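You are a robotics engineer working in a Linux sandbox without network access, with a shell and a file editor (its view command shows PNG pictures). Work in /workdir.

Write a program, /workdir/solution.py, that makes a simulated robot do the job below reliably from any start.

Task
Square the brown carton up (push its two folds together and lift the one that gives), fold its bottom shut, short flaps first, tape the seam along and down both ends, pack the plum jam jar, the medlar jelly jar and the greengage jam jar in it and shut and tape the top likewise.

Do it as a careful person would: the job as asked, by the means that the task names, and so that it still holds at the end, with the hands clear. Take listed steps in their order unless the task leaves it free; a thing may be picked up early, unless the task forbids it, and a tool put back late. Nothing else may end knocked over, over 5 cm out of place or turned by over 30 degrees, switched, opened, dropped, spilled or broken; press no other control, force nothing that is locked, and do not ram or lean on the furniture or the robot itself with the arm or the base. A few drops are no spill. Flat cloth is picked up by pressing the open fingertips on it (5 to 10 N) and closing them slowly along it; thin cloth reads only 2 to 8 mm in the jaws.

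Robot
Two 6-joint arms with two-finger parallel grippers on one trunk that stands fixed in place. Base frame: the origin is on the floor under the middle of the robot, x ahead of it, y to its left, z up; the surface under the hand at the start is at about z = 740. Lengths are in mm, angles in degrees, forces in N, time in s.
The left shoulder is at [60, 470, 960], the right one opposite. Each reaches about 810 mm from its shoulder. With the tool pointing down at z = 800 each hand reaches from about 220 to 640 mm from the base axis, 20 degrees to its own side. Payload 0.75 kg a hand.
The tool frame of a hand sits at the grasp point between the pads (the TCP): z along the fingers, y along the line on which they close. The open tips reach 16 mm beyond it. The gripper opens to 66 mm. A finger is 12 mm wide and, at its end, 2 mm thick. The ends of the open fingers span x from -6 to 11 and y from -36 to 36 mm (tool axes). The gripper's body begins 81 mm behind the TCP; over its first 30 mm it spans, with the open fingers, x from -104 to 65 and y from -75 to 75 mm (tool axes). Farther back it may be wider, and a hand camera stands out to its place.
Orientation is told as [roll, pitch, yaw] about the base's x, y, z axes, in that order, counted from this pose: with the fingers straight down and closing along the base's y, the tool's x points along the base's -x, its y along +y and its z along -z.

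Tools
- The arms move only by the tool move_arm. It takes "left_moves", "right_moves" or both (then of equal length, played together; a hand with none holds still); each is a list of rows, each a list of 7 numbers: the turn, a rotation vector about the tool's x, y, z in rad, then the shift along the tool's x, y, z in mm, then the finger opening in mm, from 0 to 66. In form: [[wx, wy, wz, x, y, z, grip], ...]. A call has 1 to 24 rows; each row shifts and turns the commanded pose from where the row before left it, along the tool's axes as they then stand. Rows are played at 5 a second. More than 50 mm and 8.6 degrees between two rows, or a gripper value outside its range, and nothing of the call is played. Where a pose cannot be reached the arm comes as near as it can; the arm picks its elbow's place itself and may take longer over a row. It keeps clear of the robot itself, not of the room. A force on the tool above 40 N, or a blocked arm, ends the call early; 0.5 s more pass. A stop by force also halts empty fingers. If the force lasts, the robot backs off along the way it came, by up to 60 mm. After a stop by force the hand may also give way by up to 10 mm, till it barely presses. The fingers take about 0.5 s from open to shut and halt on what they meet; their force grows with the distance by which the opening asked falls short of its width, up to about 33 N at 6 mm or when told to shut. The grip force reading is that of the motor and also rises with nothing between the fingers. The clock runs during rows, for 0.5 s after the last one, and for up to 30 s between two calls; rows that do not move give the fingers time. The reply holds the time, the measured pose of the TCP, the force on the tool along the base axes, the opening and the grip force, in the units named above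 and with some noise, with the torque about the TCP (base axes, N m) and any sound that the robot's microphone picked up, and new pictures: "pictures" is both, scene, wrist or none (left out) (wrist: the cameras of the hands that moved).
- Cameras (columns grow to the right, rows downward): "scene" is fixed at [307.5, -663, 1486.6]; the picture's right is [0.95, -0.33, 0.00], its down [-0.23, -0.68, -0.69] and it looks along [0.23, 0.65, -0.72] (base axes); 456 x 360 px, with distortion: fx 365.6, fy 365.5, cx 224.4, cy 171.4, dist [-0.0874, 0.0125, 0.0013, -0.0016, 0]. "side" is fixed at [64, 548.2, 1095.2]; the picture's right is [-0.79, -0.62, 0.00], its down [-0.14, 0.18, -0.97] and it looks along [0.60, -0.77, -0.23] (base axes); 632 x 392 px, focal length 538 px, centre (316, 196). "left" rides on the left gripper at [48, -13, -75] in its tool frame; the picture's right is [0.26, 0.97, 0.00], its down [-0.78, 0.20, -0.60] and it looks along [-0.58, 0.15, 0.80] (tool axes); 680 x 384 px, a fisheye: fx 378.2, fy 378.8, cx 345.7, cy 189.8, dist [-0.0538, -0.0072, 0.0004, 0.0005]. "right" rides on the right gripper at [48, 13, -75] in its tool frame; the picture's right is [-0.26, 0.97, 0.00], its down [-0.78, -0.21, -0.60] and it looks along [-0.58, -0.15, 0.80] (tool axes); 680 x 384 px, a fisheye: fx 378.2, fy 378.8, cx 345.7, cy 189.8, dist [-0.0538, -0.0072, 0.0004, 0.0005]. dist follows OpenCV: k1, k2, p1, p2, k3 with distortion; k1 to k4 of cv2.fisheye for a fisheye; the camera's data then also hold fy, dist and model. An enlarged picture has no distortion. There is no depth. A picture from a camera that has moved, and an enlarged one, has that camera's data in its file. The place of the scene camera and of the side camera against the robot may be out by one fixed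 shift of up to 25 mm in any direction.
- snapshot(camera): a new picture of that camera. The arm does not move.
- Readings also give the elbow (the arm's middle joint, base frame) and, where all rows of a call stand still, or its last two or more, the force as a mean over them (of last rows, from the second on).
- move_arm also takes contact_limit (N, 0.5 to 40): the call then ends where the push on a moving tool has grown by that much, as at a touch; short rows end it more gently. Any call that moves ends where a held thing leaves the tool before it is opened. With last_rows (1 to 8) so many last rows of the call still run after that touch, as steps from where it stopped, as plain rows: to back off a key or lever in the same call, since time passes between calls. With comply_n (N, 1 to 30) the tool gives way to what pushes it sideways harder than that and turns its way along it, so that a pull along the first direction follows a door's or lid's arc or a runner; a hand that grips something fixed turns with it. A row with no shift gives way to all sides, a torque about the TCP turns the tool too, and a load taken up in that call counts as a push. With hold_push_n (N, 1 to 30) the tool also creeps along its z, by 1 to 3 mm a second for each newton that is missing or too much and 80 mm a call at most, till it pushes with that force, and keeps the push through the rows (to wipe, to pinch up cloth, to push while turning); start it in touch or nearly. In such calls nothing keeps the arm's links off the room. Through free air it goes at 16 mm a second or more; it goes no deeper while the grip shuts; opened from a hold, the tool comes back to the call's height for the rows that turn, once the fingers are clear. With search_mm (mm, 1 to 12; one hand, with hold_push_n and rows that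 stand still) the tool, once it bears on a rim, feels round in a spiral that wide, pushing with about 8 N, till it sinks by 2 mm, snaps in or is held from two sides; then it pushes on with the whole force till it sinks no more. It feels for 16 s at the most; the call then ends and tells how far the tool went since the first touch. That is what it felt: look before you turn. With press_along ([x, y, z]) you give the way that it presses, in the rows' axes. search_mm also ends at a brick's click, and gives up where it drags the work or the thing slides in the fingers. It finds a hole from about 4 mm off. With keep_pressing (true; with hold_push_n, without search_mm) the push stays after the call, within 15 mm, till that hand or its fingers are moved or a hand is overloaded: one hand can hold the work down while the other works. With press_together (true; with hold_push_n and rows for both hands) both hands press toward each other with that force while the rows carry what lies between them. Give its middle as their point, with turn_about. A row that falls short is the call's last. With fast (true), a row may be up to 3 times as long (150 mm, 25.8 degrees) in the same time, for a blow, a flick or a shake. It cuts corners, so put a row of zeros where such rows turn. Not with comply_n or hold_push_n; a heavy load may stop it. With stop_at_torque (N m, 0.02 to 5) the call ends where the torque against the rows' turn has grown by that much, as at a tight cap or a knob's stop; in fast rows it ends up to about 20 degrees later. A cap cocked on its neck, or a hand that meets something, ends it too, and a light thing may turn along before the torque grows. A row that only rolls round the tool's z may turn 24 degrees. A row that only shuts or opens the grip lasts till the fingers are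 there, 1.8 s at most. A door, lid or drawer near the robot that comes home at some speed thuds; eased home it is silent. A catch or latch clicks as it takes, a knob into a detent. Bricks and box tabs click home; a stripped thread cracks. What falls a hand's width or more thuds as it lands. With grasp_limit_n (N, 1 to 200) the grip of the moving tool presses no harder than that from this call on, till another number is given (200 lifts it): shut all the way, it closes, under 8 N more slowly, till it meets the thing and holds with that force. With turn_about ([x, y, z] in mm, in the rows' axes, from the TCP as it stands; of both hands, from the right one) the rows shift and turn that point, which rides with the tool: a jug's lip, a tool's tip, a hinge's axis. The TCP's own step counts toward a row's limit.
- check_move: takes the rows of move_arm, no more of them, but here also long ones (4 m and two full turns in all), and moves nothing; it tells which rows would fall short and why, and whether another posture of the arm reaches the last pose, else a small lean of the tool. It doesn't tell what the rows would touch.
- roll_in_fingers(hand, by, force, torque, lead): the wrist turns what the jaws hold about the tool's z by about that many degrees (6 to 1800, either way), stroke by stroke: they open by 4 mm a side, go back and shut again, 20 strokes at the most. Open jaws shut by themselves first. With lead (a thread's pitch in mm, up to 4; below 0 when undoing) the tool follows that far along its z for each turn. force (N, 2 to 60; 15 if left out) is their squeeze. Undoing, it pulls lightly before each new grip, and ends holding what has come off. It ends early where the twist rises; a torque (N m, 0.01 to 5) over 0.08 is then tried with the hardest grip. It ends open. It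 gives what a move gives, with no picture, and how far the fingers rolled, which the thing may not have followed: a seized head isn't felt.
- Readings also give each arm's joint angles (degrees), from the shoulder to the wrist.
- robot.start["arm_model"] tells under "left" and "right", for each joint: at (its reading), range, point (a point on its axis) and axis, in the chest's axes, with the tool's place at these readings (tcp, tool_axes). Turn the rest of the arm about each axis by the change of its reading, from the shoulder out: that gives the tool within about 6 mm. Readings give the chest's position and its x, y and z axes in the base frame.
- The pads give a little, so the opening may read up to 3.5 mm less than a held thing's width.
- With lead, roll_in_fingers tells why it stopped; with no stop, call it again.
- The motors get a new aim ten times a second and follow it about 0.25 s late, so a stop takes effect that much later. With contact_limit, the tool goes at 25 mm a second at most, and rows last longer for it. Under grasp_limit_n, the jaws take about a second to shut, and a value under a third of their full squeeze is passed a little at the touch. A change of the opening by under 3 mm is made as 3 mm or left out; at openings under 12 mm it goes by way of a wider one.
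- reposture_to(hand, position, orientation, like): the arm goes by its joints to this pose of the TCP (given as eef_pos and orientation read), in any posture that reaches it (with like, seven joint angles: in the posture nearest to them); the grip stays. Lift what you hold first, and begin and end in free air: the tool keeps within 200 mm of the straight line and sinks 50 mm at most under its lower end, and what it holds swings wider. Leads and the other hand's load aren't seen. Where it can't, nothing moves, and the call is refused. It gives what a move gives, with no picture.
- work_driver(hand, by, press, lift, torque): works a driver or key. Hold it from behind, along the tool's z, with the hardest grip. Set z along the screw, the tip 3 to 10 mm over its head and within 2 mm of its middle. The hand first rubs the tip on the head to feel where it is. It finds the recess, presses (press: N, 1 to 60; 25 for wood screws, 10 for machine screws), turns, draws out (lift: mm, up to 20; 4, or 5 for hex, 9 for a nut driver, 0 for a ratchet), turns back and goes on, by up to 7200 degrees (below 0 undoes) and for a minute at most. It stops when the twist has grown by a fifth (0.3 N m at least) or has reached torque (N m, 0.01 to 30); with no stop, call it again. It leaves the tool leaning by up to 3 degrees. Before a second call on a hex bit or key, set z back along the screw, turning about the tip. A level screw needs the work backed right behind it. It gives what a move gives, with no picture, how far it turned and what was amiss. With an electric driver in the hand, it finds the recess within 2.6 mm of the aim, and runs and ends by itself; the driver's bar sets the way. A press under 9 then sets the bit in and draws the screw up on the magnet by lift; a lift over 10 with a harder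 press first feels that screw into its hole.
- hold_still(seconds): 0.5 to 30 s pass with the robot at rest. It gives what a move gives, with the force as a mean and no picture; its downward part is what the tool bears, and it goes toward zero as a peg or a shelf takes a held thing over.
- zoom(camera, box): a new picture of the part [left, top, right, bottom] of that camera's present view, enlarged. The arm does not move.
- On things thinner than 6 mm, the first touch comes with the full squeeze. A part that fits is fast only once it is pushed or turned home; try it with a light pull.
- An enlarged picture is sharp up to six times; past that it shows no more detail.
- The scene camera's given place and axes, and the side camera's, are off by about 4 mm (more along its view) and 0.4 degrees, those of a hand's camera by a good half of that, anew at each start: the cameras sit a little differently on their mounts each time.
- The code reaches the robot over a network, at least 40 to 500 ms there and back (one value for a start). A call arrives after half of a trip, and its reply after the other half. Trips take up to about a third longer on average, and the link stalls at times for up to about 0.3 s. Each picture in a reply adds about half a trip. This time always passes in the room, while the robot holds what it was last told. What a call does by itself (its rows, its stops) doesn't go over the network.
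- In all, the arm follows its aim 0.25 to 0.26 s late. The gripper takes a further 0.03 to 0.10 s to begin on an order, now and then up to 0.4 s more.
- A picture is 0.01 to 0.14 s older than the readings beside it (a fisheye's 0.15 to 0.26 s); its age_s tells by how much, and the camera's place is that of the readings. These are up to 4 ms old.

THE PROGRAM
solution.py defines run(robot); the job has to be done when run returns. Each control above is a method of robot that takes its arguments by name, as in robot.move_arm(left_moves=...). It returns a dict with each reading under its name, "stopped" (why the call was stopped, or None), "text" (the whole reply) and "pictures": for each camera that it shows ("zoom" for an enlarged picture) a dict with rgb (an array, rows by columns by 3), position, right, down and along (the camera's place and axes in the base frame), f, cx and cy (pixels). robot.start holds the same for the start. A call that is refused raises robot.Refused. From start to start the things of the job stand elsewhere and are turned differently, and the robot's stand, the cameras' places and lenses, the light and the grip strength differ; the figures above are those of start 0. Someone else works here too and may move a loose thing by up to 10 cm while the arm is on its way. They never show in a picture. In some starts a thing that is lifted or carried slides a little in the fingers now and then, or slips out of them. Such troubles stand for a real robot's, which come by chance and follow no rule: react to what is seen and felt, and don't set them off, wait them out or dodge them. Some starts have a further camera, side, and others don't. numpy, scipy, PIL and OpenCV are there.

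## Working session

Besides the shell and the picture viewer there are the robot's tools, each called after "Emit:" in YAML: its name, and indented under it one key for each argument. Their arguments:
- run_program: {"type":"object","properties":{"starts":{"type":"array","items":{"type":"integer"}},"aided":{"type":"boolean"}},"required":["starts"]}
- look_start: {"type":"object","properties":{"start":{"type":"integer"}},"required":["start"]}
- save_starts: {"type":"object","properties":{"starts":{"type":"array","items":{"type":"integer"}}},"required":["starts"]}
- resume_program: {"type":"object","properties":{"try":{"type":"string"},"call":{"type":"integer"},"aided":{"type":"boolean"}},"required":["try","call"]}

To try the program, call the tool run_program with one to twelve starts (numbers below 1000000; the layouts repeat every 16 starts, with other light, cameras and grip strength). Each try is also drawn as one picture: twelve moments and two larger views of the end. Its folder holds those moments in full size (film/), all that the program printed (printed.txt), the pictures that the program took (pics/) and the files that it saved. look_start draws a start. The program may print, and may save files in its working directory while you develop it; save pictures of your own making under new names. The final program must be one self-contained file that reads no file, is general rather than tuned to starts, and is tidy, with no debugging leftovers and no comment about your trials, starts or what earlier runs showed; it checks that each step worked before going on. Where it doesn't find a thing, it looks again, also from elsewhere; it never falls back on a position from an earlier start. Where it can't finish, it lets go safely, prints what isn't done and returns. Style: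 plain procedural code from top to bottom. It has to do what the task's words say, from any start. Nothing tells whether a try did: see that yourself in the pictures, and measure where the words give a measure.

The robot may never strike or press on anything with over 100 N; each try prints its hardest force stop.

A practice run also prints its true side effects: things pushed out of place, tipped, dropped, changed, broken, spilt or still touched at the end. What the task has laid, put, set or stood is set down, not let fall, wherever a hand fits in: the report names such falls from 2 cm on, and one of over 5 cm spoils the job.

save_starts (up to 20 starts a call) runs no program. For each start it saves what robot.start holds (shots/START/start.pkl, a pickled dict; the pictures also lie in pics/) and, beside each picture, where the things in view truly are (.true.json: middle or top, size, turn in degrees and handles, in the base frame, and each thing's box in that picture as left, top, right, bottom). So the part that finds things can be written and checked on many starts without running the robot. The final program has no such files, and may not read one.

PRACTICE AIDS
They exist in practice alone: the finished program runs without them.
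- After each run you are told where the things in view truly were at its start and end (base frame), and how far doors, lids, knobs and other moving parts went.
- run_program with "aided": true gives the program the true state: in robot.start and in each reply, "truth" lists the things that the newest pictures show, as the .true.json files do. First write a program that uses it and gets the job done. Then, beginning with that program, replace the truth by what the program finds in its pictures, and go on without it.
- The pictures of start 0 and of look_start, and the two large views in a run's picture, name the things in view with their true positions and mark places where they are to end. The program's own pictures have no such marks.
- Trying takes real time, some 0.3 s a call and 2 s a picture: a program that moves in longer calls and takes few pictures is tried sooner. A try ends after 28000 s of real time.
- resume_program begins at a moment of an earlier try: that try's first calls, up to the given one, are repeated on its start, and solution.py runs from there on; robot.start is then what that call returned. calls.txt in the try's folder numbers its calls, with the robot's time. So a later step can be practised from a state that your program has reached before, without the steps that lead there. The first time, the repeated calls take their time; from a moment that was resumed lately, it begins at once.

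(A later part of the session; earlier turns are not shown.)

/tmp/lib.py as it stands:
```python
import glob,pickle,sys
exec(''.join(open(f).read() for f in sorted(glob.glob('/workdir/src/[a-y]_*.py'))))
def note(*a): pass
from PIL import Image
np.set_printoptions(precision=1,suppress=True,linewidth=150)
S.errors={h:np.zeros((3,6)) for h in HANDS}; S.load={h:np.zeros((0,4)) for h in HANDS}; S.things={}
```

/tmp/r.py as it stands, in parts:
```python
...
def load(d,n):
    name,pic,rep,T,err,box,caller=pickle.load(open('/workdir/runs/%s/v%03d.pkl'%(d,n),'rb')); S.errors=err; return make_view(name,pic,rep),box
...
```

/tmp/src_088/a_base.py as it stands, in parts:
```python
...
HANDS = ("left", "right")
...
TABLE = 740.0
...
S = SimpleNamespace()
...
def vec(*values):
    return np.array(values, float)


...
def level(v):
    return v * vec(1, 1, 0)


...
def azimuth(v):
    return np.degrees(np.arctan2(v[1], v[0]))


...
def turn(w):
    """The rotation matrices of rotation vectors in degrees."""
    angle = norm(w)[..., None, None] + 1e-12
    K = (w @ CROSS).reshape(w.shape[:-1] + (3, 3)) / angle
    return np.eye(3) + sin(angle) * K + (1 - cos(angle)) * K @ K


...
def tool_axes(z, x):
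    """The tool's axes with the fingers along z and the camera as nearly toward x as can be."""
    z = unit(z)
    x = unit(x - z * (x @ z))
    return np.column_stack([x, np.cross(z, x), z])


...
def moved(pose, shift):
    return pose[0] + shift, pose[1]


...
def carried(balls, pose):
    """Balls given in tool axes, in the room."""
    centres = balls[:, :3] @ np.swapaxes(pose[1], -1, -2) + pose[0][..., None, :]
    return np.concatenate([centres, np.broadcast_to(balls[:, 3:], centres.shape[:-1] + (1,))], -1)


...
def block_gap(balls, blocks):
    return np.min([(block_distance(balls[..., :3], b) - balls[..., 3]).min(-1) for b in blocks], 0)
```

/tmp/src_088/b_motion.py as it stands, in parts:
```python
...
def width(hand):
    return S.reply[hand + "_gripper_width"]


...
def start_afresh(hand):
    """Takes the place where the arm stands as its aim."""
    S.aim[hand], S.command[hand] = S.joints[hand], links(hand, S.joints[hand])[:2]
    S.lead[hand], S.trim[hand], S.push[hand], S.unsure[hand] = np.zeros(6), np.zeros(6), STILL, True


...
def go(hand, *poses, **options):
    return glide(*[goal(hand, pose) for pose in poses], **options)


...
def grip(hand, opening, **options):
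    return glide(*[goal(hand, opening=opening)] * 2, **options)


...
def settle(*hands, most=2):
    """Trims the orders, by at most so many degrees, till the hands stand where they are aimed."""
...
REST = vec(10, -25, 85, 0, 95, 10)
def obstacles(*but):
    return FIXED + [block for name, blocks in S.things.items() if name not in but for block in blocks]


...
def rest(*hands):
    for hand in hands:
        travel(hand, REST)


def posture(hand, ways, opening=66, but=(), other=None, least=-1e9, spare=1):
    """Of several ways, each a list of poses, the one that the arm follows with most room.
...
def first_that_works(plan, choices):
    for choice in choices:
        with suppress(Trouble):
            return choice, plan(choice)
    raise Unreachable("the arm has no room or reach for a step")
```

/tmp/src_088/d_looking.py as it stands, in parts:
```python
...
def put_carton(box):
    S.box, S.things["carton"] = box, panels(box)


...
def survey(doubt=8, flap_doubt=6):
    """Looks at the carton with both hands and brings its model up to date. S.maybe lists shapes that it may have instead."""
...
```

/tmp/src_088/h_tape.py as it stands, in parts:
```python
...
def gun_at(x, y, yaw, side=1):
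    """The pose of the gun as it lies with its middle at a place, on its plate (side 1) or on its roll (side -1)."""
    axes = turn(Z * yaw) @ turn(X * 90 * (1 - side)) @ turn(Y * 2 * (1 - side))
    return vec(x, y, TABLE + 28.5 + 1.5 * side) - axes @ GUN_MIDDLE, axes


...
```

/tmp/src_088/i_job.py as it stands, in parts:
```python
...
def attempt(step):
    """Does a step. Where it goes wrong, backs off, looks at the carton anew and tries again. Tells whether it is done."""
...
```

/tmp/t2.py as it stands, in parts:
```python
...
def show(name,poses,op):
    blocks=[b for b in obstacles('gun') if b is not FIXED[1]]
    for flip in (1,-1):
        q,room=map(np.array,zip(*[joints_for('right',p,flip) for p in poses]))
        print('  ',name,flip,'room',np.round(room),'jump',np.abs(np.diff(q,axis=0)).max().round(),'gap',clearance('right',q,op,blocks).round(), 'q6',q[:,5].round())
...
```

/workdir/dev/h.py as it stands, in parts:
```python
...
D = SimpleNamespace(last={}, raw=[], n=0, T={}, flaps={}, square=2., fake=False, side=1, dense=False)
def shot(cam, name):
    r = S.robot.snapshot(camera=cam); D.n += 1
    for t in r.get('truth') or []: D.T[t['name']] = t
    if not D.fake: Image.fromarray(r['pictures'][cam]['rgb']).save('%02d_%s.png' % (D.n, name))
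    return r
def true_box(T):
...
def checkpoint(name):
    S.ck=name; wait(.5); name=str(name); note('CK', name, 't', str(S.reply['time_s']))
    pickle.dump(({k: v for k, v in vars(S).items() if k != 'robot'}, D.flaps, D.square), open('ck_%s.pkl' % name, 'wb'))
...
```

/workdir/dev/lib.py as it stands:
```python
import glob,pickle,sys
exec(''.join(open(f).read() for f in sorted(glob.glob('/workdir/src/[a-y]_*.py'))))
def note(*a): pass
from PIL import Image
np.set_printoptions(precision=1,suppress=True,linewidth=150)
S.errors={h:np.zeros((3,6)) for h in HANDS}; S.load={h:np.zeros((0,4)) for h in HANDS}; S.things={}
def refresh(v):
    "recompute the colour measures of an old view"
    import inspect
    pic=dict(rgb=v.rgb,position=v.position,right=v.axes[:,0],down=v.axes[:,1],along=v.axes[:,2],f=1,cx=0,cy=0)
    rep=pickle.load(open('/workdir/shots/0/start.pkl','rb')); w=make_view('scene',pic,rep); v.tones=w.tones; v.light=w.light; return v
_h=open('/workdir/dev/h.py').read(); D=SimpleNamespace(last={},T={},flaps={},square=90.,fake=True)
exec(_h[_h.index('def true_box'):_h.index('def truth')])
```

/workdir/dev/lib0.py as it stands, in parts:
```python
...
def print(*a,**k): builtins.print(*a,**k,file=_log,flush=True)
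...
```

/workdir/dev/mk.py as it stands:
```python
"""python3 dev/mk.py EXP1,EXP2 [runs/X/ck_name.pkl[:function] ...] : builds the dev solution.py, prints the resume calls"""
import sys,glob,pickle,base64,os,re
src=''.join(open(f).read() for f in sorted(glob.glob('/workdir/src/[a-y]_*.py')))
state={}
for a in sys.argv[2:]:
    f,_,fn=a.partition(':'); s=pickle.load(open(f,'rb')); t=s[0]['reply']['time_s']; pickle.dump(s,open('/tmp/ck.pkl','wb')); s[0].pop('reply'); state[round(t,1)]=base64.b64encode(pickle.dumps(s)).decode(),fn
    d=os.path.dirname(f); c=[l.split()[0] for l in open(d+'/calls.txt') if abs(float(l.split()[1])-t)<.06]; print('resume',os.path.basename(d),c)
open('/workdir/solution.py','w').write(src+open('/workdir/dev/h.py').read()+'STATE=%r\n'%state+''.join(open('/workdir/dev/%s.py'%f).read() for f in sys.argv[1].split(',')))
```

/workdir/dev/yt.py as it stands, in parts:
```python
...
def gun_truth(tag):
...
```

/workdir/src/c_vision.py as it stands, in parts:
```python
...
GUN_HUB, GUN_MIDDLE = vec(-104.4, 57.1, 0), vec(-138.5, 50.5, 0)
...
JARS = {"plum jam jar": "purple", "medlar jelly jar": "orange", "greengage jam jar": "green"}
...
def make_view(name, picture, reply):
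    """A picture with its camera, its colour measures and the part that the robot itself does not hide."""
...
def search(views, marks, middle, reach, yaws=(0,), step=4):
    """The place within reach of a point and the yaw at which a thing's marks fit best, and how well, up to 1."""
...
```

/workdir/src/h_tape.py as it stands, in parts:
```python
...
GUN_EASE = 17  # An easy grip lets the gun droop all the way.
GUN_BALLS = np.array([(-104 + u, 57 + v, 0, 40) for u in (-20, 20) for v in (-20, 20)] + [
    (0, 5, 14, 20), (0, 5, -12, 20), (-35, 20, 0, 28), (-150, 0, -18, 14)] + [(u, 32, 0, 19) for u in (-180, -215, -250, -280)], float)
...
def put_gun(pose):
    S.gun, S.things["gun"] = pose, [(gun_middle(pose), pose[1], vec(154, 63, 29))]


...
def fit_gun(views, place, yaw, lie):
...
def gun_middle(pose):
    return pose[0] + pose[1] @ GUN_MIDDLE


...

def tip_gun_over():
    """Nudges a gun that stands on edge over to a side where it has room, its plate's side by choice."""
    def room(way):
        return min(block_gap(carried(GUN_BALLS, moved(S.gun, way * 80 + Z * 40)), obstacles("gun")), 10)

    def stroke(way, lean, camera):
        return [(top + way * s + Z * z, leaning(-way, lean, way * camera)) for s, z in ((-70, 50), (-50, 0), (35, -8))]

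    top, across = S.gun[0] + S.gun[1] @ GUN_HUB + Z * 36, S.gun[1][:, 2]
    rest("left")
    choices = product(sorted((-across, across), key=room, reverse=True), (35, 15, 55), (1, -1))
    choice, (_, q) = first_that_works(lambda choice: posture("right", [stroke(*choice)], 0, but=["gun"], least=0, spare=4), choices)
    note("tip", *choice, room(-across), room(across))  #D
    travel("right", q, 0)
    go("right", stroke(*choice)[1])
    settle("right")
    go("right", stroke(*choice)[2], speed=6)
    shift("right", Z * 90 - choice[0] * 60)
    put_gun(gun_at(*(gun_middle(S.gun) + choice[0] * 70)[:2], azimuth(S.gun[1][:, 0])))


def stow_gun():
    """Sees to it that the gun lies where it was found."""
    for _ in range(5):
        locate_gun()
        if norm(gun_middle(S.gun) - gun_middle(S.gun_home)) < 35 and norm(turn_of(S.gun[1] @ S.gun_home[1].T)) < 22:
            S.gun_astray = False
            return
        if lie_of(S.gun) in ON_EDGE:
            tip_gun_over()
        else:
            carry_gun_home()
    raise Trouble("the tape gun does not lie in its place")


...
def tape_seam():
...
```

```bash
cd /workdir; python3 - <<'E'
import pickle
for s,t,run in ((1000,1101.9,'084'),(1021,1448.4,'088')):
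    k=pickle.load(open('runs/090_start%d/ck_a.pkl'%s,'rb')); k[0]['reply']['time_s']=t
    print(k[0]['things'].keys()); pickle.dump(k,open('runs/%s_start%d/ck_a.pkl'%(run,s),'wb'))
E
cat > dev/x37.py <<'E'
def experiment():
    for h in HANDS: start_afresh(h); S.opening[h]=min(66,max(0,width(h)))
    for n in JARS: S.things.pop(n,None)
    S.packed=list(JARS); D.T={}; shot('scene','a'); shot('left','a'); shot('right','a'); put_carton(true_box(D.T)); note(*show(S.box))
    S.gun_astray=True
    note('RESULT',attempt(stow_gun)); shot('scene','stowed'); gun_truth('end'); checkpoint('s')
    note('RESULT',attempt(lambda: (survey(12,12),tape_seam())),attempt(stow_gun)); rest(*HANDS)
E
python3 dev/mk.py yt,x37 runs/084_start1000/ck_a.pkl runs/088_start1021/ck_a.pkl; ls runs/089_start201/v00* | head -2
cat > dev/ge.py <<'E'
"""offline: gun search with all rests on saved locate_gun views"""
exec(open('/workdir/dev/lib.py').read())
def sought(views,target,reach,lie):
    place,yaw,score=search(views,(edge_marks if lie in ON_EDGE else gun_marks)(lie),target,reach,range(0,360,4))
    pose,share=fit_gun(views,place,yaw,lie); return pose,score,share
D.last={}
if __name__=='__main__':
  n=0
  for d in sys.argv[1:]:
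    for f in sorted(glob.glob('/workdir/runs/%s*/v*.pkl'%d)):
        name,pic,rep,tr,err,box,who=pickle.load(open(f,'rb'))
        t={t['name']:t for t in tr or []}.get('red tape gun')
        if who!='locate_gun' or not t: continue
        S.errors=err; v=make_view(name,pic,rep); r=[sought([v],np.array(t['centre'])+[20,-15,0],130,l) for l in GUN_RESTS]
        print(f[14:],'tilt',t.get('tilt'),' | '.join('%.2f+%.2f'%x[1:] for x in r),'->',np.argmax([x[1]+x[2] for x in r]),flush=True)
E
timeout 500 python3 dev/ge.py 082_start20[1-3] 085 087 2>&1 | tail -70
```

```text
dict_keys(['carton', 'plum jam jar', 'medlar jelly jar', 'greengage jam jar', 'gun', 'leaflet'])
dict_keys(['carton', 'plum jam jar', 'medlar jelly jar', 'greengage jam jar', 'gun', 'leaflet'])
resume 084_start1000 ['561']
resume 088_start1021 ['861']
runs/089_start201/v001.pkl
runs/089_start201/v002.pkl
082_start201/v066.pkl tilt 0 0.87+0.99 | 0.41+0.53 | 0.63+0.46 | 0.67+0.51 -> 0
082_start201/v091.pkl tilt 0 0.70+1.00 | 0.36+0.32 | 0.54+0.39 | 0.60+0.21 -> 0
082_start201/v124.pkl tilt 0 0.87+1.00 | 0.41+0.50 | 0.65+0.34 | 0.70+0.50 -> 0
082_start201/v145.pkl tilt 0 0.70+0.99 | 0.37+0.20 | 0.57+0.37 | 0.60+0.26 -> 0
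085_start1000/v017.pkl tilt 0 0.78+1.00 | 0.37+0.27 | 0.64+0.34 | 0.60+0.31 -> 0
085_start139/v017.pkl tilt 0 0.86+1.00 | 0.40+0.34 | 0.76+0.46 | 0.72+0.36 -> 0
085_start139/v019.pkl tilt 174 0.17+0.43 | 0.86+0.95 | 0.37+0.13 | 0.48+0.25 -> 1
085_start139/v021.pkl tilt 0 0.75+1.00 | 0.44+0.32 | 0.72+0.50 | 0.67+0.30 -> 0
085_start139/v023.pkl tilt 176 0.23+0.30 | 0.85+0.67 | 0.33+0.10 | 0.53+0.34 -> 1
085_start139/v025.pkl tilt 0 0.74+1.00 | 0.43+0.23 | 0.68+0.36 | 0.67+0.32 -> 0
085_start23/v017.pkl tilt 0 0.82+1.00 | 0.39+0.51 | 0.67+0.43 | 0.64+0.46 -> 0
085_start23/v019.pkl tilt 175 0.20+0.46 | 0.87+0.90 | 0.34+0.33 | 0.55+0.45 -> 1
085_start23/v021.pkl tilt 0 0.80+0.99 | 0.47+0.32 | 0.71+0.46 | 0.68+0.33 -> 0
085_start23/v023.pkl tilt 175 0.24+0.51 | 0.83+0.77 | 0.36+0.13 | 0.46+0.21 -> 1
085_start23/v025.pkl tilt 0 0.80+0.99 | 0.47+0.37 | 0.66+0.45 | 0.67+0.30 -> 0
085_start6/v017.pkl tilt 0 0.87+1.00 | 0.41+0.25 | 0.70+0.44 | 0.71+0.41 -> 0
085_start6/v020.pkl tilt 176 0.23+0.33 | 0.84+0.83 | 0.31+0.18 | 0.49+0.51 -> 1
085_start6/v022.pkl tilt 0 0.84+0.97 | 0.46+0.34 | 0.72+0.42 | 0.67+0.47 -> 0
085_start6/v025.pkl tilt 176 0.20+0.52 | 0.45+0.91 | 0.32+0.19 | 0.64+0.64 -> 1
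085_start6/v026.pkl tilt 174 0.32+0.46 | 0.40+0.74 | 0.41+0.23 | 0.58+0.63 -> 3
085_start6/v027.pkl tilt 176 0.35+0.59 | 0.35+0.95 | 0.34+0.45 | 0.51+0.66 -> 1
085_start6/v030.pkl tilt 0 0.81+0.97 | 0.46+0.26 | 0.58+0.51 | 0.53+0.49 -> 0
087_start1000/v017.pkl tilt 0 0.77+1.00 | 0.38+0.22 | 0.63+0.36 | 0.60+0.27 -> 0
087_start1000/v019.pkl tilt 175 0.19+0.55 | 0.76+0.68 | 0.33+0.16 | 0.36+0.15 -> 1
087_start1000/v021.pkl tilt 0 0.87+1.00 | 0.44+0.27 | 0.65+0.36 | 0.69+0.58 -> 0
087_start1000/v023.pkl tilt 176 0.23+0.40 | 0.83+0.94 | 0.34+0.18 | 0.43+0.29 -> 1
087_start1000/v025.pkl tilt 0 0.87+1.00 | 0.44+0.28 | 0.65+0.40 | 0.72+0.50 -> 0
087_start15/v017.pkl tilt 0 0.57+0.96 | 0.34+0.36 | 0.59+0.29 | 0.65+0.36 -> 0
087_start15/v019.pkl tilt 175 0.19+0.46 | 0.86+0.72 | 0.34+0.25 | 0.51+0.52 -> 1
087_start15/v021.pkl tilt 0 0.87+1.00 | 0.46+0.43 | 0.67+0.24 | 0.73+0.52 -> 0
087_start15/v023.pkl tilt 175 0.21+0.58 | 0.80+0.77 | 0.41+0.09 | 0.47+0.46 -> 1
087_start15/v025.pkl tilt 0 0.87+1.00 | 0.46+0.36 | 0.68+0.34 | 0.77+0.54 -> 0
```

Emit:
resume_program:
  try: "088_start1021"
  call: 861
  aided: true

```text
start 1021: the program ran to its end; ended at 1775 s after 193 calls; force stops 0; side effects: none; picture: runs/091_start1021/film.png
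truly, at the start (base frame, mm): brown carton middle [359.0, -215.0, 742.0], turned -6.0 degrees; plum jam jar middle [404.0, -14.0, 772.0], turned 19.0 degrees; brown carton inside top [354.0, -256.0, 813.0], turned -6.0 degrees; medlar jelly jar middle [434.0, 85.0, 772.0], turned -146.0 degrees; greengage jam jar middle [553.0, 38.0, 772.0], turned -20.0 degrees; brown carton left bottom flap middle [320.0, -291.0, 748.0], turned to 0.0 degrees (shut 90.0, open 0.0); brown carton front bottom flap middle [349.0, -298.0, 742.0], turned to 0.0 degrees (shut 90.0, open 0.0); brown carton left wall middle [329.0, -211.0, 748.0], turned to 2.0 degrees (shut 90.0, open 0.0); brown carton back bottom flap middle [488.0, -314.0, 751.0], turned to 0.0 degrees (shut 90.0, open 0.0); brown carton back wall middle [498.0, -230.0, 751.0], turned to 178.0 degrees (shut 90.0, open 0.0); brown carton right bottom flap middle [519.0, -313.0, 744.0], turned to -0.0 degrees (shut 90.0, open 0.0); brown carton left top flap middle [338.0, -132.0, 748.0], turned to 0.0 degrees (shut 90.0, open 0.0); brown carton front top flap middle [368.0, -131.0, 742.0], turned to 0.0 degrees (shut 90.0, open 0.0); brown carton back top flap middle [507.0, -147.0, 751.0], turned to 0.0 degrees (shut 90.0, open 0.0); red tape gun middle [405.0, -503.0, 769.0], turned -7.0 degrees; leaflet middle [746.0, -266.0, 873.0], turned -80.0 degrees
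truly, at the end (base frame, mm): brown carton middle [330.0, -176.0, 790.0], turned 153.0 degrees
truly, parts that move: brown carton left bottom flap turns from 90 (shut) to 0 (open) degrees: 0 at the start, -3.9 to 109.3 on the way, 89.7 at the end; brown carton front bottom flap turns from 90 (shut) to 0 (open) degrees: 0 at the start, -0.6 to 90.4 on the way, 90 at the end; brown carton left wall turns from 90 (shut) to 0 (open) degrees: 2 at the start, 2 to 135 on the way, 88.3 at the end; brown carton back bottom flap turns from 90 (shut) to 0 (open) degrees: 0 at the start, -0.9 to 90.3 on the way, 90 at the end; brown carton back wall turns from 90 (shut) to 0 (open) degrees: 178 at the start, 45 to 178 on the way, 91.7 at the end; brown carton right bottom flap turns from 90 (shut) to 0 (open) degrees: -0 at the start, -0.2 to 104.4 on the way, 89.7 at the end; brown carton left top flap turns from 90 (shut) to 0 (open) degrees: 0 at the start, 0 to 105.1 on the way, 90 at the end; brown carton front top flap turns from 90 (shut) to 0 (open) degrees: 0 at the start, -5.3 to 90.3 on the way, 90.2 at the end
```

```bash
cd /workdir; d=$(ls -d runs/09*_start1021 | tail -1); echo $d; cut -c1-200 $d/log.txt | grep -v "lag\|seat" | head -70
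```

```text
runs/091_start1021
C (360 -108 790) yaw 152 up (0 -0 57) sq 88 ft:47 bt:52 rt:88 lt:88 fb:90 bb:90 lb:90
gun (379 -608 243) (4 15.4 -1) 0.28 (403 -576 789) 70
   score 0.33 (0 0 30)
gun (360 -558 93) (1.1 1.5 -3.2) 0.22 (403 -576 789) 70
   score 0.61 (180 -4 27)
gun (392 -543 31) (13.1 -3.5 -1.2) 0.4 (403 -576 789) 70
   score 0.46 (-90 49 84)
gun (394 -577 70) (7.7 2.9 -1.8) 0.99 (403 -576 789) 70
   score 0.63 (-90 -21 48)
posture right 25 0 (-3.7 -22 155 147 -18.1 48)
tip (0.94 -0.34 -0) 35 1 10 10
gun (517 -630 46) (0.49 -2.2 6.1) 0.93 (527 -632 769) 49
   score 0.75 (0 0 30)
gun (502 -520 358) (1.6 16.3 2.2) 0.3 (527 -632 769) 49
   score 0.41 (180 -4 27)
gun (518 -577 1.9) (6.1 -1 1.9) 0.45 (527 -632 769) 49
   score 0.68 (-90 49 84)
gun (489 -564 129) (8.6 -28 -2.6) 0.24 (527 -632 769) 49
   score 0.63 (-90 -21 48)
carry 281 1 0 15
gun (521 -632 48) (4.4 -1.9 1.9) 1 (527 -632 769) 49
hold tape gun 22 (-2.4 0.33 -2.5)
gun (404 -507 7.1) (1.3 0.45 -0.86) 1 (409 -509 769) 8
   score 0.87 (0 0 30)
gun (352 -482 46) (-10.8 5.4 -2.4) 0.31 (409 -509 769) 8
   score 0.42 (180 -4 27)
gun (431 -502 334) (8 -2.1 1.6) 0.42 (409 -509 769) 8
   score 0.73 (-90 49 84)
gun (400 -508 18.1) (-10.4 -0.7 2.1) 0.45 (409 -509 769) 8
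   score 0.72 (-90 -21 48)
RESULT True
CK s t 1545.0
survey 0.98 C (356 -111 789) yaw 152 up (-0 0 57) sq 88 ft:47 bt:52 rt:87 lt:90 fb:90 bb:90 lb:90
  is C (360 -108 790) yaw 152 up (0 -0 57) sq 88 ft:47 bt:52 rt:88 lt:88 fb:90 bb:90 lb:90
gun (404 -507 7.1) (-0.12 -0.36 -0.88) 1 (409 -509 769) 8
   score 0.87 (0 0 30)
gun (351 -483 46) (-12.4 4.1 -2.1) 0.32 (409 -509 769) 8
   score 0.45 (180 -4 27)
gun (404 -509 7.1) (0.76 -2.1 -0.04) 1 (409 -509 769) 8
hold tape gun 22 (-1.7 -0.25 -2)
posture right 21 0 (23 12.8 89 40 45 -58)
recheck hold_long_flaps 0.97 4
held C (361 -111 790) yaw 153 up (0 -0 57) sq 88 ft:90 bt:90 rt:90 lt:90 fb:90 bb:90 lb:90 rb:90 L (2 2 1) (-4 11 29) 25 R (2 1 4) (2 0 -4) 22
survey 0.98 C (357 -113 789) yaw 152 up (-1 -0 57) sq 88 ft:90 bt:90 rt:90 lt:90 fb:90 bb:90 lb:90
  is C (361 -111 790) yaw 153 up (-0 0 57) sq 88 ft:90 bt:90 rt:90 lt:90 fb:90 bb:90 lb:90 rb:90
tape (99 96 94 97 95 96 98 99)
tape (77 79 83 79 77 77 74 73 75 75 0 -0 -0)
tape (-0 -0 -0 -0 0 0 0 0 72 73 74 73 76)
tape (50 45 45 47 41 45 42 37)
gun (401 -500 2) (-1.1 -0.37 2) 1 (408 -500 769) 2
   score 0.87 (0 0 30)
gun (402 -498 22) (3.4 1.5 -1.6) 0.37 (408 -500 769) 2
   score 0.41 (180 -4 27)
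gun (430 -486 346) (7.3 -3 -2.4) 0.39 (408 -500 769) 2
   score 0.7 (-90 49 84)
gun (398 -504 10.4) (-16.8 3.7 2.4) 0.39 (408 -500 769) 2
   score 0.71 (-90 -21 48)
RESULT True True
```

Emit:
resume_program:
  try: "084_start1000"
  call: 561
  aided: true

```text
start 1000: the program ran to its end; ended at 2809 s after 791 calls; force stops 1, the hardest at 41 N; side effects: jam tape gun on the floor; picture: runs/092_start1000/film.png
truly, at the start (base frame, mm): brown carton middle [244.0, -193.0, 742.0], turned -90.0 degrees; plum jam jar middle [376.0, -17.0, 772.0], turned 174.0 degrees; brown carton inside top [202.0, -193.0, 813.0], turned -90.0 degrees; medlar jelly jar middle [478.0, 169.0, 772.0], turned -24.0 degrees; greengage jam jar middle [324.0, 157.0, 772.0], turned -11.0 degrees; brown carton back top flap middle [329.0, -332.0, 751.0], turned to 0.0 degrees (shut 90.0, open 0.0); brown carton front top flap middle [328.0, -192.0, 742.0], turned to 0.0 degrees (shut 90.0, open 0.0); brown carton left top flap middle [324.0, -162.0, 748.0], turned to 0.0 degrees (shut 90.0, open 0.0); brown carton back wall middle [245.0, -333.0, 751.0], turned to 178.0 degrees (shut 90.0, open 0.0); brown carton left wall middle [244.0, -163.0, 748.0], turned to 2.0 degrees (shut 90.0, open 0.0); brown carton back bottom flap middle [161.0, -333.0, 751.0], turned to 0.0 degrees (shut 90.0, open 0.0); brown carton left bottom flap middle [164.0, -163.0, 748.0], turned to 0.0 degrees (shut 90.0, open 0.0); brown carton front bottom flap middle [160.0, -193.0, 742.0], turned to 0.0 degrees (shut 90.0, open 0.0); red tape gun middle [419.0, -515.0, 769.0], turned 22.0 degrees; leaflet middle [729.0, -209.0, 873.0], turned -93.0 degrees
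truly, at the end (base frame, mm): brown carton middle [324.0, -172.0, 859.0], turned -27.0 degrees; plum jam jar middle [550.0, 315.0, 772.0], turned -140.0 degrees; brown carton inside top [357.0, -108.0, 901.0], turned -27.0 degrees; medlar jelly jar middle [494.0, 401.0, 772.0], turned 6.0 degrees; greengage jam jar middle [589.0, 398.0, 772.0], turned 34.0 degrees; brown carton front bottom flap middle [336.0, -148.0, 931.0], turned to 47.2 degrees (shut 90.0, open 0.0); brown carton right bottom flap middle [419.0, -138.0, 904.0], turned to 88.3 degrees (shut 90.0, open 0.0)
truly, parts that move: brown carton back top flap turns from 90 (shut) to 0 (open) degrees: 0 at the start, -3 to 18.2 on the way, 5.7 at the end; brown carton front top flap turns from 90 (shut) to 0 (open) degrees: 0 at the start, -1.3 to 3.6 on the way, 0 at the end; brown carton left top flap turns from 90 (shut) to 0 (open) degrees: 0 at the start, 0 to 0 on the way, -0 at the end; brown carton back wall turns from 90 (shut) to 0 (open) degrees: 178 at the start, 45 to 178 on the way, 91.9 at the end; brown carton left wall turns from 90 (shut) to 0 (open) degrees: 2 at the start, 2 to 135 on the way, 88.1 at the end; brown carton back bottom flap turns from 90 (shut) to 0 (open) degrees: 0 at the start, -1.1 to 90.2 on the way, 51 at the end; brown carton left bottom flap turns from 90 (shut) to 0 (open) degrees: 0 at the start, -3.9 to 105.9 on the way, 88.1 at the end; brown carton front bottom flap turns from 90 (shut) to 0 (open) degrees: 0 at the start, 0 to 90 on the way, 47.2 at the end
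Trouble: the tape gun does not lie in its place.
Trouble: the tape gun does not lie in its place.
Trouble: the tape gun is not to be seen.
Trouble: the tape gun is not to be seen.
Trouble: the tape gun is not to be seen.
Trouble: the tape gun is not to be seen.
Trouble: the tape gun is not to be seen.
Trouble: the tape gun is not to be seen.
Trouble: the tape gun is not to be seen.
Trouble: the tape gun is not to be seen.
Trouble: the tape gun is not to be seen.
Trouble: the tape gun is not to be seen.
Trouble: the tape gun is not to be seen.
Trouble: the tape gun is not to be seen.
Trouble: the tape gun is not to be seen.
Trouble: the tape gun is not to be seen.
Trouble: the tape gun is not to be seen.
Trouble: the tape gun is not to be seen.
Trouble: the tape gun is not to be seen.
Trouble: the tape gun is not to be seen.
Trouble: the tape gun is not to be seen.
Trouble: the tape gun is not to be seen.
Trouble: the tape gun is not to be seen.
Trouble: the tape gun is not to be seen.
```

```bash
cd /workdir; d=$(ls -d runs/09*_start1000 | tail -1); echo $d; cut -c1-200 $d/log.txt | grep -v "lag\|seat" | head -90
```

```text
runs/092_start1000
C (359 -109 859) yaw -27 up (-0 0 -57) sq 88 fb:47 bb:51 lb:88 rb:88 bt:6
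gun (409 -629 138) (11 -5.2 -2.1) 0.24 (414 -627 827) -67
   score 0.14 (0 0 30)
gun (458 -587 312) (-0.28 4.6 0.18) 0.25 (414 -627 827) -67
   score 0.32 (180 -4 27)
gun (352 -588 276) (2 -0.67 -0.11) 0 (414 -627 827) -67
   score 0.31 (-90 49 84)
gun (375 -606 146) (-2.7 2 -1.8) 0.18 (414 -627 827) -67
   score 0.33 (-90 -21 48)
gun (404 -700 292) (1.7 3.7 -0.27) 0.3 (414 -627 827) -67
   score 0.22 (0 0 30)
gun (421 -689 126) (2.8 -5.5 -1.8) 0.37 (414 -627 827) -67
   score 0.34 (180 -4 27)
gun (415 -624 294) (1.4 -4.7 -1.9) 0.78 (414 -627 827) -67
   score 0.79 (-90 49 84)
gun (408 -684 243) (14.5 19.9 -0.89) 0.26 (414 -627 827) -67
   score 0.39 (-90 -21 48)
tip (-0.91 -0.41 -0) 35 1 10 10
gun (391 -579 66) (-4.3 1.9 1.8) 0.29 (354 -654 827) -66
   score 0.45 (0 0 30)
gun (383 -709 142) (7.8 3.8 -1.6) 0.26 (354 -654 827) -66
   score 0.44 (180 -4 27)
gun (356 -653 296) (0.95 -8.2 -4.2) 0.7 (354 -654 827) -66
   score 0.83 (-90 49 84)
gun (410 -546 80) (14.9 3 -3.7) 0.17 (354 -654 827) -66
   score 0.62 (-90 -21 48)
tip (-0.9 -0.43 -0) 35 1 10 10
gun (359 -604 50) (-6.4 -4.1 -2.1) 0.18 (300 -675 827) -82
   score 0.49 (0 0 30)
gun (286 -726 99) (9.1 -6.4 3) 0.36 (300 -675 827) -82
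   score 0.47 (180 -4 27)
gun (302 -674 279) (0.57 -2.6 -4.7) 0.7 (300 -675 827) -82
   score 0.84 (-90 49 84)
gun (361 -553 78) (-12.1 2.8 2.2) 0.33 (300 -675 827) -82
   score 0.63 (-90 -21 48)
tip (0.99 0.16 0) 35 1 -8.7 10
gun (378 -593 77) (-4.5 -1.6 1.1) 0.24 (361 -661 827) -61
   score 0.43 (0 0 30)
gun (421 -615 295) (6.5 3.7 -0.84) 0.15 (361 -661 827) -61
   score 0.45 (180 -4 27)
gun (362 -656 301) (3.5 -1.1 1.3) 0.72 (361 -661 827) -61
   score 0.87 (-90 49 84)
gun (382 -659 258) (11.3 -11.8 -2.5) 0.38 (361 -661 827) -61
   score 0.62 (-90 -21 48)
tip (-0.85 -0.52 -0) 35 1 10 10
gun (332 -631 67) (-2.2 -2.7 -0.76) 0.17 (306 -691 827) -66
   score 0.41 (0 0 30)
gun (330 -746 142) (7.6 2.5 1.9) 0.25 (306 -691 827) -66
   score 0.41 (180 -4 27)
gun (307 -690 296) (0.88 -5.5 -3.9) 0.71 (306 -691 827) -66
   score 0.83 (-90 49 84)
gun (359 -591 84) (12.5 -2.2 -0.14) 0.23 (306 -691 827) -66
   score 0.58 (-90 -21 48)
tip (0.9 0.44 0) 35 1 3.8 10
TROUBLE stow_gun the tape gun does not lie in its place t 1223.9
survey 1 C (360 -109 859) yaw -26 up (-0 0 -57) sq 87 fb:47 bb:51 lb:87 rb:87 bt:6
  is C (359 -109 859) yaw -27 up (-0 0 -57) sq 88 fb:47 bb:51 lb:88 rb:88 bt:6
gun (364 -612 87) (-2.8 -8.7 -0.83) 0.21 (363 -660 827) -56
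   score 0.32 (0 0 30)
gun (353 -740 255) (6.6 -8.8 -1.3) 0.21 (363 -660 827) -56
   score 0.38 (180 -4 27)
gun (364 -658 306) (1.6 -2.7 -1.9) 0.74 (363 -660 827) -56
   score 0.74 (-90 49 84)
gun (383 -668 293) (-3.7 7.3 8.8) 0.38 (363 -660 827) -56
   score 0.54 (-90 -21 48)
tip (-0.81 -0.59 -0) 35 1 10 10
gun (354 -642 237) (10.7 4.6 1.1) 0.19 (311 -693 827) -63
   score 0.38 (0 0 30)
gun (333 -748 143) (5.9 3.4 3.2) 0.25 (311 -693 827) -63
   score 0.42 (180 -4 27)
gun (313 -693 299) (1.2 -1.8 -5) 0.73 (311 -693 827) -63
   score 0.83 (-90 49 84)
gun (326 -756 249) (14.1 11.4 -2.7) 0.28 (311 -693 827) -63
   score 0.56 (-90 -21 48)
tip (-0.87 -0.49 -0) 35 1 10 10
gun (296 -660 61) (-3.8 -5 -2.5) 0.18 (257 -720 827) -72
   score 0.4 (0 0 30)
gun (241 -771 100) (5.1 -3.7 3.9) 0.32 (257 -720 827) -72
   score 0.44 (180 -4 27)
gun (258 -720 289) (2.7 -4.8 1.1) 0.7 (257 -720 827) -72
   score 0.82 (-90 49 84)
gun (306 -605 80) (-5.4 6.2 -0.36) 0.29 (257 -720 827) -72
   score 0.61 (-90 -21 48)
tip (0.95 0.33 0) 35 1 -4.3 10
gun (307 -642 90) (2.8 -5.4 -6) 0.31 (313 -695 827) -52
   score 0.34 (0 0 30)
gun (349 -642 315) (8.2 6.7 -5.2) 0.12 (313 -695 827) -52
   score 0.33 (180 -4 27)
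gun (313 -690 309) (0.33 -1.2 -6.7) 0.76 (313 -695 827) -52
   score 0.84 (-90 49 84)
```

```bash
cd /workdir; d=runs/092_start1000; cut -c1-200 $d/log.txt | grep -v "lag\|seat" | grep -B0 "tip\|carry\|STOP\|TROUBLE\|hold\|  gun\|-90 49" | head -60; grep "^gun" $d/log.txt | awk '{print $(NF-3),$(NF-2),$(NF-1),$NF}' | uniq | head -30
```

```text
   score 0.31 (-90 49 84)
--
   score 0.79 (-90 49 84)
--
tip (-0.91 -0.41 -0) 35 1 10 10
--
   score 0.83 (-90 49 84)
--
tip (-0.9 -0.43 -0) 35 1 10 10
--
   score 0.84 (-90 49 84)
--
tip (0.99 0.16 0) 35 1 -8.7 10
--
   score 0.87 (-90 49 84)
--
tip (-0.85 -0.52 -0) 35 1 10 10
--
   score 0.83 (-90 49 84)
--
tip (0.9 0.44 0) 35 1 3.8 10
TROUBLE stow_gun the tape gun does not lie in its place t 1223.9
--
   score 0.74 (-90 49 84)
--
tip (-0.81 -0.59 -0) 35 1 10 10
--
   score 0.83 (-90 49 84)
--
tip (-0.87 -0.49 -0) 35 1 10 10
--
   score 0.82 (-90 49 84)
--
tip (0.95 0.33 0) 35 1 -4.3 10
--
   score 0.84 (-90 49 84)
--
tip (-0.77 -0.63 -0) 35 1 10 10
--
   score 0.78 (-90 49 84)
--
tip (-0.76 -0.65 -0) 35 1 10 10
TROUBLE stow_gun the tape gun does not lie in its place t 1367.2
--
   score 0.81 (-90 49 84)
--
tip (-0.86 -0.52 -0) 35 1 10 10
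--
   score 0.7 (-90 49 84)
--
tip (-0.93 -0.36 -0) 35 1 10 10
--
   score 0.31 (-90 49 84)
--
   score 0.41 (-90 49 84)
--
   score 0.34 (-90 49 84)
--
   score 0.32 (-90 49 84)
--
(414 -627 827) -67
(354 -654 827) -66
(300 -675 827) -82
(361 -661 827) -61
(306 -691 827) -66
(363 -660 827) -56
(311 -693 827) -63
(257 -720 827) -72
(313 -695 827) -52
(265 -736 827) -51
(214 -775 827) -61
(162 -803 827) -72
0.75) 0.27 None None
-0.22) 0 None None
-0.38) 0.19 None None
-1.4) 0.04 None None
3.9) 0.11 None None
0.8) 0 None None
-0.38) 0 None None
1.4) 0.19 None None
-2) 0.3 None None
0.42) 0.24 None None
-0.57) 0.12 None None
-1.9) 0.62 None None
-5) 0.36 None None
1.8) 0.03 None None
-0.41) 0 None None
-1.1) 0.06 None None
-4.5) 0.35 None None
0.41) 0.32 None None
```

View /workdir/runs/092_start1000/film.png

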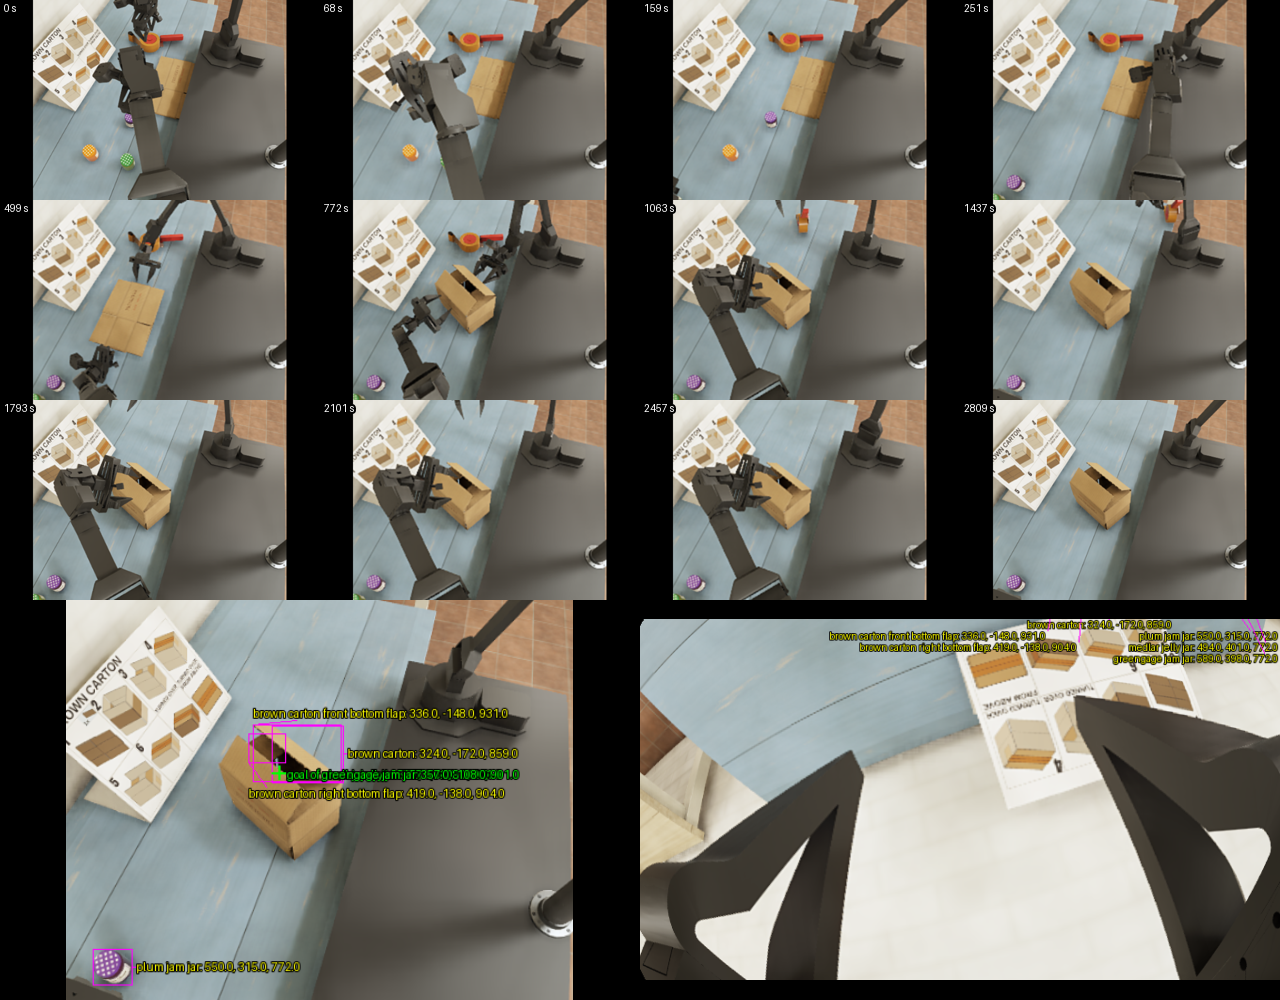

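```bash
cd /workdir; python3 - <<'E'
s=open('src/h_tape.py').read()
a=s.index('def tip_gun_over'); b=s.index('def stow_gun')
s=s[:a]+'''def tip_gun_over():
    """Takes a gun that stands on edge by its handle and tips it to a side where it has room, its plate's side by choice."""
    def room(way):
        return min(block_gap(carried(GUN_BALLS, moved(S.gun, way * 80 + Z * 40)), obstacles("gun")), 10)

    def arc(way, slant, camera):
        axes = tool_axes(S.gun[1][:, 1] * slant - Z * (1 - slant), np.cross(across, Z) * camera)
        foot = level(S.gun[0] + S.gun[1] @ GUN_HUB) + Z * TABLE + way * 27
        tips = S.gun[0] + S.gun[1] @ vec(-205, 32, 0) + axes[:, 2] * 12
        turns = [turn(np.cross(Z, way) * angle) for angle in (0, 17, 34, 50)]
        poses = [(foot + R @ (tips - foot), R @ axes) for R in turns]
        return [moved(poses[0], -axes[:, 2] * 90), *poses, moved(poses[-1], -poses[-1][1][:, 2] * 45)]

    across = S.gun[1][:, 2]
    rest("left")
    choices = product(sorted((-across, across), key=room, reverse=True), (.5, 0, 1), (1, -1))
    choice, (_, q) = first_that_works(lambda choice: posture("right", [arc(*choice)], but=["gun"], least=0, spare=4), choices)
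    note("tip", *choice, room(-across), room(across))  #D
    poses = arc(*choice)
    travel("right", q, 66)
    go("right", poses[1], speed=10)
    settle("right")
    grip("right", 0, grasp_limit_n=GUN_EASE)
    gun_truth("gripped")  #D
    go("right", *poses[2:-1], speed=8, spin=4)
    gun_truth("tipped")  #D
    grip("right", 66)
    go("right", poses[-1], moved(poses[-1], Z * 100), speed=10)
    gun_truth("left")  #D
    put_gun(gun_at(*(gun_middle(S.gun) + choice[0] * 70)[:2], azimuth(S.gun[1][:, 0])))


'''+s[b:]
open('src/h_tape.py','w').write(s)
E
cat > /tmp/rt.py <<'E'
exec(open('/workdir/dev/lib.py').read())
import collections
k=pickle.load(open('/workdir/runs/092_start1000/ck_s.pkl','rb'))[0]; vars(S).update(k)
S.aim={h:REST for h in HANDS}
def rest(*a): pass
class Done(Exception): pass
def travel(*a): raise Done
last=[]
def note(*a):
    if a[0]=='tip': last.append(a)
for lie in ON_EDGE:
  for x,y in ((410,-620),(400,-560),(350,-450),(500,-500),(500,-350),(330,-300),(550,-650),(300,-620)):
    out=''
    for yaw in range(0,360,20):
        put_gun(gun_at(x,y,yaw,lie))
        try: tip_gun_over()
        except Done: out+='P' if last[-1][1]@S.gun[1][:,2]<0 else 'r'
        except Trouble: out+='.'
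    print(lie,x,y,out)
E
python3 /tmp/rt.py
```

```text
(-90, 49.3, 84) 410 -620 PrrrrPPPPPPPPPPPPP
(-90, 49.3, 84) 400 -560 PrrrrPPPPPPPP.PPPP
(-90, 49.3, 84) 350 -450 PPP..PPPPrrrrr..PP
(-90, 49.3, 84) 500 -500 PrrrrrrPPPPPPPPPPP
(-90, 49.3, 84) 500 -350 PP..rrrrrrrrPPPPPP
(-90, 49.3, 84) 330 -300 PPPP...rrrrrrrr.PP
(-90, 49.3, 84) 550 -650 rrrrrrrPPPPPPPPPPP
(-90, 49.3, 84) 300 -620 PP.PPPPPPrrrr.rrPP
(-90, -21.3, 47.6) 410 -620 PPP.rrrPPPPPPPPPPP
(-90, -21.3, 47.6) 400 -560 PPPP.rPPPPPPPPrrPP
(-90, -21.3, 47.6) 350 -450 PPPPPPPPPPrrPrrrrr
(-90, -21.3, 47.6) 500 -500 PPPrrrrrrrPPPPPPPP
(-90, -21.3, 47.6) 500 -350 PPPPrrrrrr......PP
(-90, -21.3, 47.6) 330 -300 PPPPPPrrrr........
(-90, -21.3, 47.6) 550 -650 Prrrrrrr.PPPPPPPPP
(-90, -21.3, 47.6) 300 -620 PPPPPPPPPrrrrrrrrr
```

```bash
cd /workdir; sed -i '$d' dev/x37.py; sed -i "s/note('RESULT',attempt(stow_gun))/stow_gun()/" dev/x37.py; cat dev/x37.py; python3 dev/mk.py yt,x37 runs/084_start1000/ck_a.pkl runs/088_start1021/ck_a.pkl
```

```text
def experiment():
    for h in HANDS: start_afresh(h); S.opening[h]=min(66,max(0,width(h)))
    for n in JARS: S.things.pop(n,None)
    S.packed=list(JARS); D.T={}; shot('scene','a'); shot('left','a'); shot('right','a'); put_carton(true_box(D.T)); note(*show(S.box))
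    S.gun_astray=True
    stow_gun(); shot('scene','stowed'); gun_truth('end'); checkpoint('s')
resume 084_start1000 ['561']
resume 088_start1021 ['861']
```

Emit:
resume_program:
  try: "084_start1000"
  call: 561
  aided: true

```text
start 1000: the program ran to its end; ended at 1229 s after 71 calls; force stops 1, the hardest at 40 N; side effects: none; picture: runs/093_start1000/film.png
truly, at the start (base frame, mm): brown carton middle [244.0, -193.0, 742.0], turned -90.0 degrees; plum jam jar middle [376.0, -17.0, 772.0], turned 174.0 degrees; brown carton inside top [202.0, -193.0, 813.0], turned -90.0 degrees; medlar jelly jar middle [478.0, 169.0, 772.0], turned -24.0 degrees; greengage jam jar middle [324.0, 157.0, 772.0], turned -11.0 degrees; brown carton back top flap middle [329.0, -332.0, 751.0], turned to 0.0 degrees (shut 90.0, open 0.0); brown carton front top flap middle [328.0, -192.0, 742.0], turned to 0.0 degrees (shut 90.0, open 0.0); brown carton left top flap middle [324.0, -162.0, 748.0], turned to 0.0 degrees (shut 90.0, open 0.0); brown carton back wall middle [245.0, -333.0, 751.0], turned to 178.0 degrees (shut 90.0, open 0.0); brown carton left wall middle [244.0, -163.0, 748.0], turned to 2.0 degrees (shut 90.0, open 0.0); brown carton back bottom flap middle [161.0, -333.0, 751.0], turned to 0.0 degrees (shut 90.0, open 0.0); brown carton left bottom flap middle [164.0, -163.0, 748.0], turned to 0.0 degrees (shut 90.0, open 0.0); brown carton front bottom flap middle [160.0, -193.0, 742.0], turned to 0.0 degrees (shut 90.0, open 0.0); red tape gun middle [419.0, -515.0, 769.0], turned 22.0 degrees; leaflet middle [729.0, -209.0, 873.0], turned -93.0 degrees
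truly, at the end (base frame, mm): brown carton middle [324.0, -172.0, 859.0], turned -27.0 degrees; plum jam jar middle [550.0, 315.0, 772.0], turned -140.0 degrees; red tape gun middle [431.0, -510.0, 769.0], turned 23.0 degrees; brown carton front bottom flap middle [336.0, -148.0, 931.0], turned to 47.2 degrees (shut 90.0, open 0.0); brown carton right bottom flap middle [419.0, -138.0, 904.0], turned to 88.3 degrees (shut 90.0, open 0.0); brown carton right wall middle [450.0, -155.0, 859.0], turned to 88.1 degrees (shut 90.0, open 0.0); brown carton front top flap middle [324.0, -172.0, 775.0], turned to 0.0 degrees (shut 90.0, open 0.0); brown carton right top flap middle [450.0, -156.0, 779.0], turned to 0.0 degrees (shut 90.0, open 0.0); brown carton left bottom flap middle [300.0, -80.0, 904.0], turned to 88.1 degrees (shut 90.0, open 0.0); brown carton back bottom flap middle [382.0, -71.0, 929.0], turned to 51.0 degrees (shut 90.0, open 0.0); brown carton left wall middle [269.0, -62.0, 859.0], turned to 88.1 degrees (shut 90.0, open 0.0)
truly, parts that move: brown carton back top flap turns from 90 (shut) to 0 (open) degrees: 0 at the start, 0 to 5.7 on the way, 5.7 at the end; brown carton front top flap turns from 90 (shut) to 0 (open) degrees: 0 at the start, 0 to 0 on the way, 0 at the end; brown carton left top flap turns from 90 (shut) to 0 (open) degrees: 0 at the start, 0 to 0 on the way, -0 at the end; brown carton back wall turns from 90 (shut) to 0 (open) degrees: 178 at the start, 91.9 to 178 on the way, 91.9 at the end; brown carton left wall turns from 90 (shut) to 0 (open) degrees: 2 at the start, 2 to 88.1 on the way, 88.1 at the end; brown carton back bottom flap turns from 90 (shut) to 0 (open) degrees: 0 at the start, 0 to 51 on the way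, 51 at the end; brown carton left bottom flap turns from 90 (shut) to 0 (open) degrees: 0 at the start, 0 to 88.1 on the way, 88.1 at the end; brown carton front bottom flap turns from 90 (shut) to 0 (open) degrees: 0 at the start, 0 to 47.2 on the way, 47.2 at the end
```

Emit:
resume_program:
  try: "088_start1021"
  call: 861
  aided: true

```text
start 1021: the program ran to its end; ended at 1476 s after 19 calls; force stops 0; side effects: jam tape gun is still touched; picture: runs/094_start1021/film.png
truly, at the start (base frame, mm): brown carton middle [359.0, -215.0, 742.0], turned -6.0 degrees; plum jam jar middle [404.0, -14.0, 772.0], turned 19.0 degrees; brown carton inside top [354.0, -256.0, 813.0], turned -6.0 degrees; medlar jelly jar middle [434.0, 85.0, 772.0], turned -146.0 degrees; greengage jam jar middle [553.0, 38.0, 772.0], turned -20.0 degrees; brown carton left bottom flap middle [320.0, -291.0, 748.0], turned to 0.0 degrees (shut 90.0, open 0.0); brown carton front bottom flap middle [349.0, -298.0, 742.0], turned to 0.0 degrees (shut 90.0, open 0.0); brown carton left wall middle [329.0, -211.0, 748.0], turned to 2.0 degrees (shut 90.0, open 0.0); brown carton back bottom flap middle [488.0, -314.0, 751.0], turned to 0.0 degrees (shut 90.0, open 0.0); brown carton back wall middle [498.0, -230.0, 751.0], turned to 178.0 degrees (shut 90.0, open 0.0); brown carton right bottom flap middle [519.0, -313.0, 744.0], turned to -0.0 degrees (shut 90.0, open 0.0); brown carton left top flap middle [338.0, -132.0, 748.0], turned to 0.0 degrees (shut 90.0, open 0.0); brown carton front top flap middle [368.0, -131.0, 742.0], turned to 0.0 degrees (shut 90.0, open 0.0); brown carton back top flap middle [507.0, -147.0, 751.0], turned to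 0.0 degrees (shut 90.0, open 0.0); red tape gun middle [405.0, -503.0, 769.0], turned -7.0 degrees; leaflet middle [746.0, -266.0, 873.0], turned -80.0 degrees
truly, at the end (base frame, mm): brown carton middle [329.0, -173.0, 790.0], turned 152.0 degrees; greengage jam jar middle [329.0, -141.0, 777.0], turned -112.0 degrees; red tape gun middle [466.0, -595.0, 775.0], turned 42.0 degrees
truly, parts that move: brown carton left bottom flap turns from 90 (shut) to 0 (open) degrees: 0 at the start, 0 to 89.7 on the way, 89.7 at the end; brown carton front bottom flap turns from 90 (shut) to 0 (open) degrees: 0 at the start, 0 to 0 on the way, 0 at the end; brown carton left wall turns from 90 (shut) to 0 (open) degrees: 2 at the start, 2 to 88.3 on the way, 88.3 at the end; brown carton back bottom flap turns from 90 (shut) to 0 (open) degrees: 0 at the start, 0 to 0 on the way, 0 at the end; brown carton back wall turns from 90 (shut) to 0 (open) degrees: 178 at the start, 91.7 to 178 on the way, 91.7 at the end; brown carton right bottom flap turns from 90 (shut) to 0 (open) degrees: -0 at the start, -0 to -0 on the way, -0 at the end; brown carton left top flap turns from 90 (shut) to 0 (open) degrees: 0 at the start, 0 to 87.9 on the way, 87.9 at the end; brown carton front top flap turns from 90 (shut) to 0 (open) degrees: 0 at the start, 0 to 47.3 on the way, 47.3 at the end
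```

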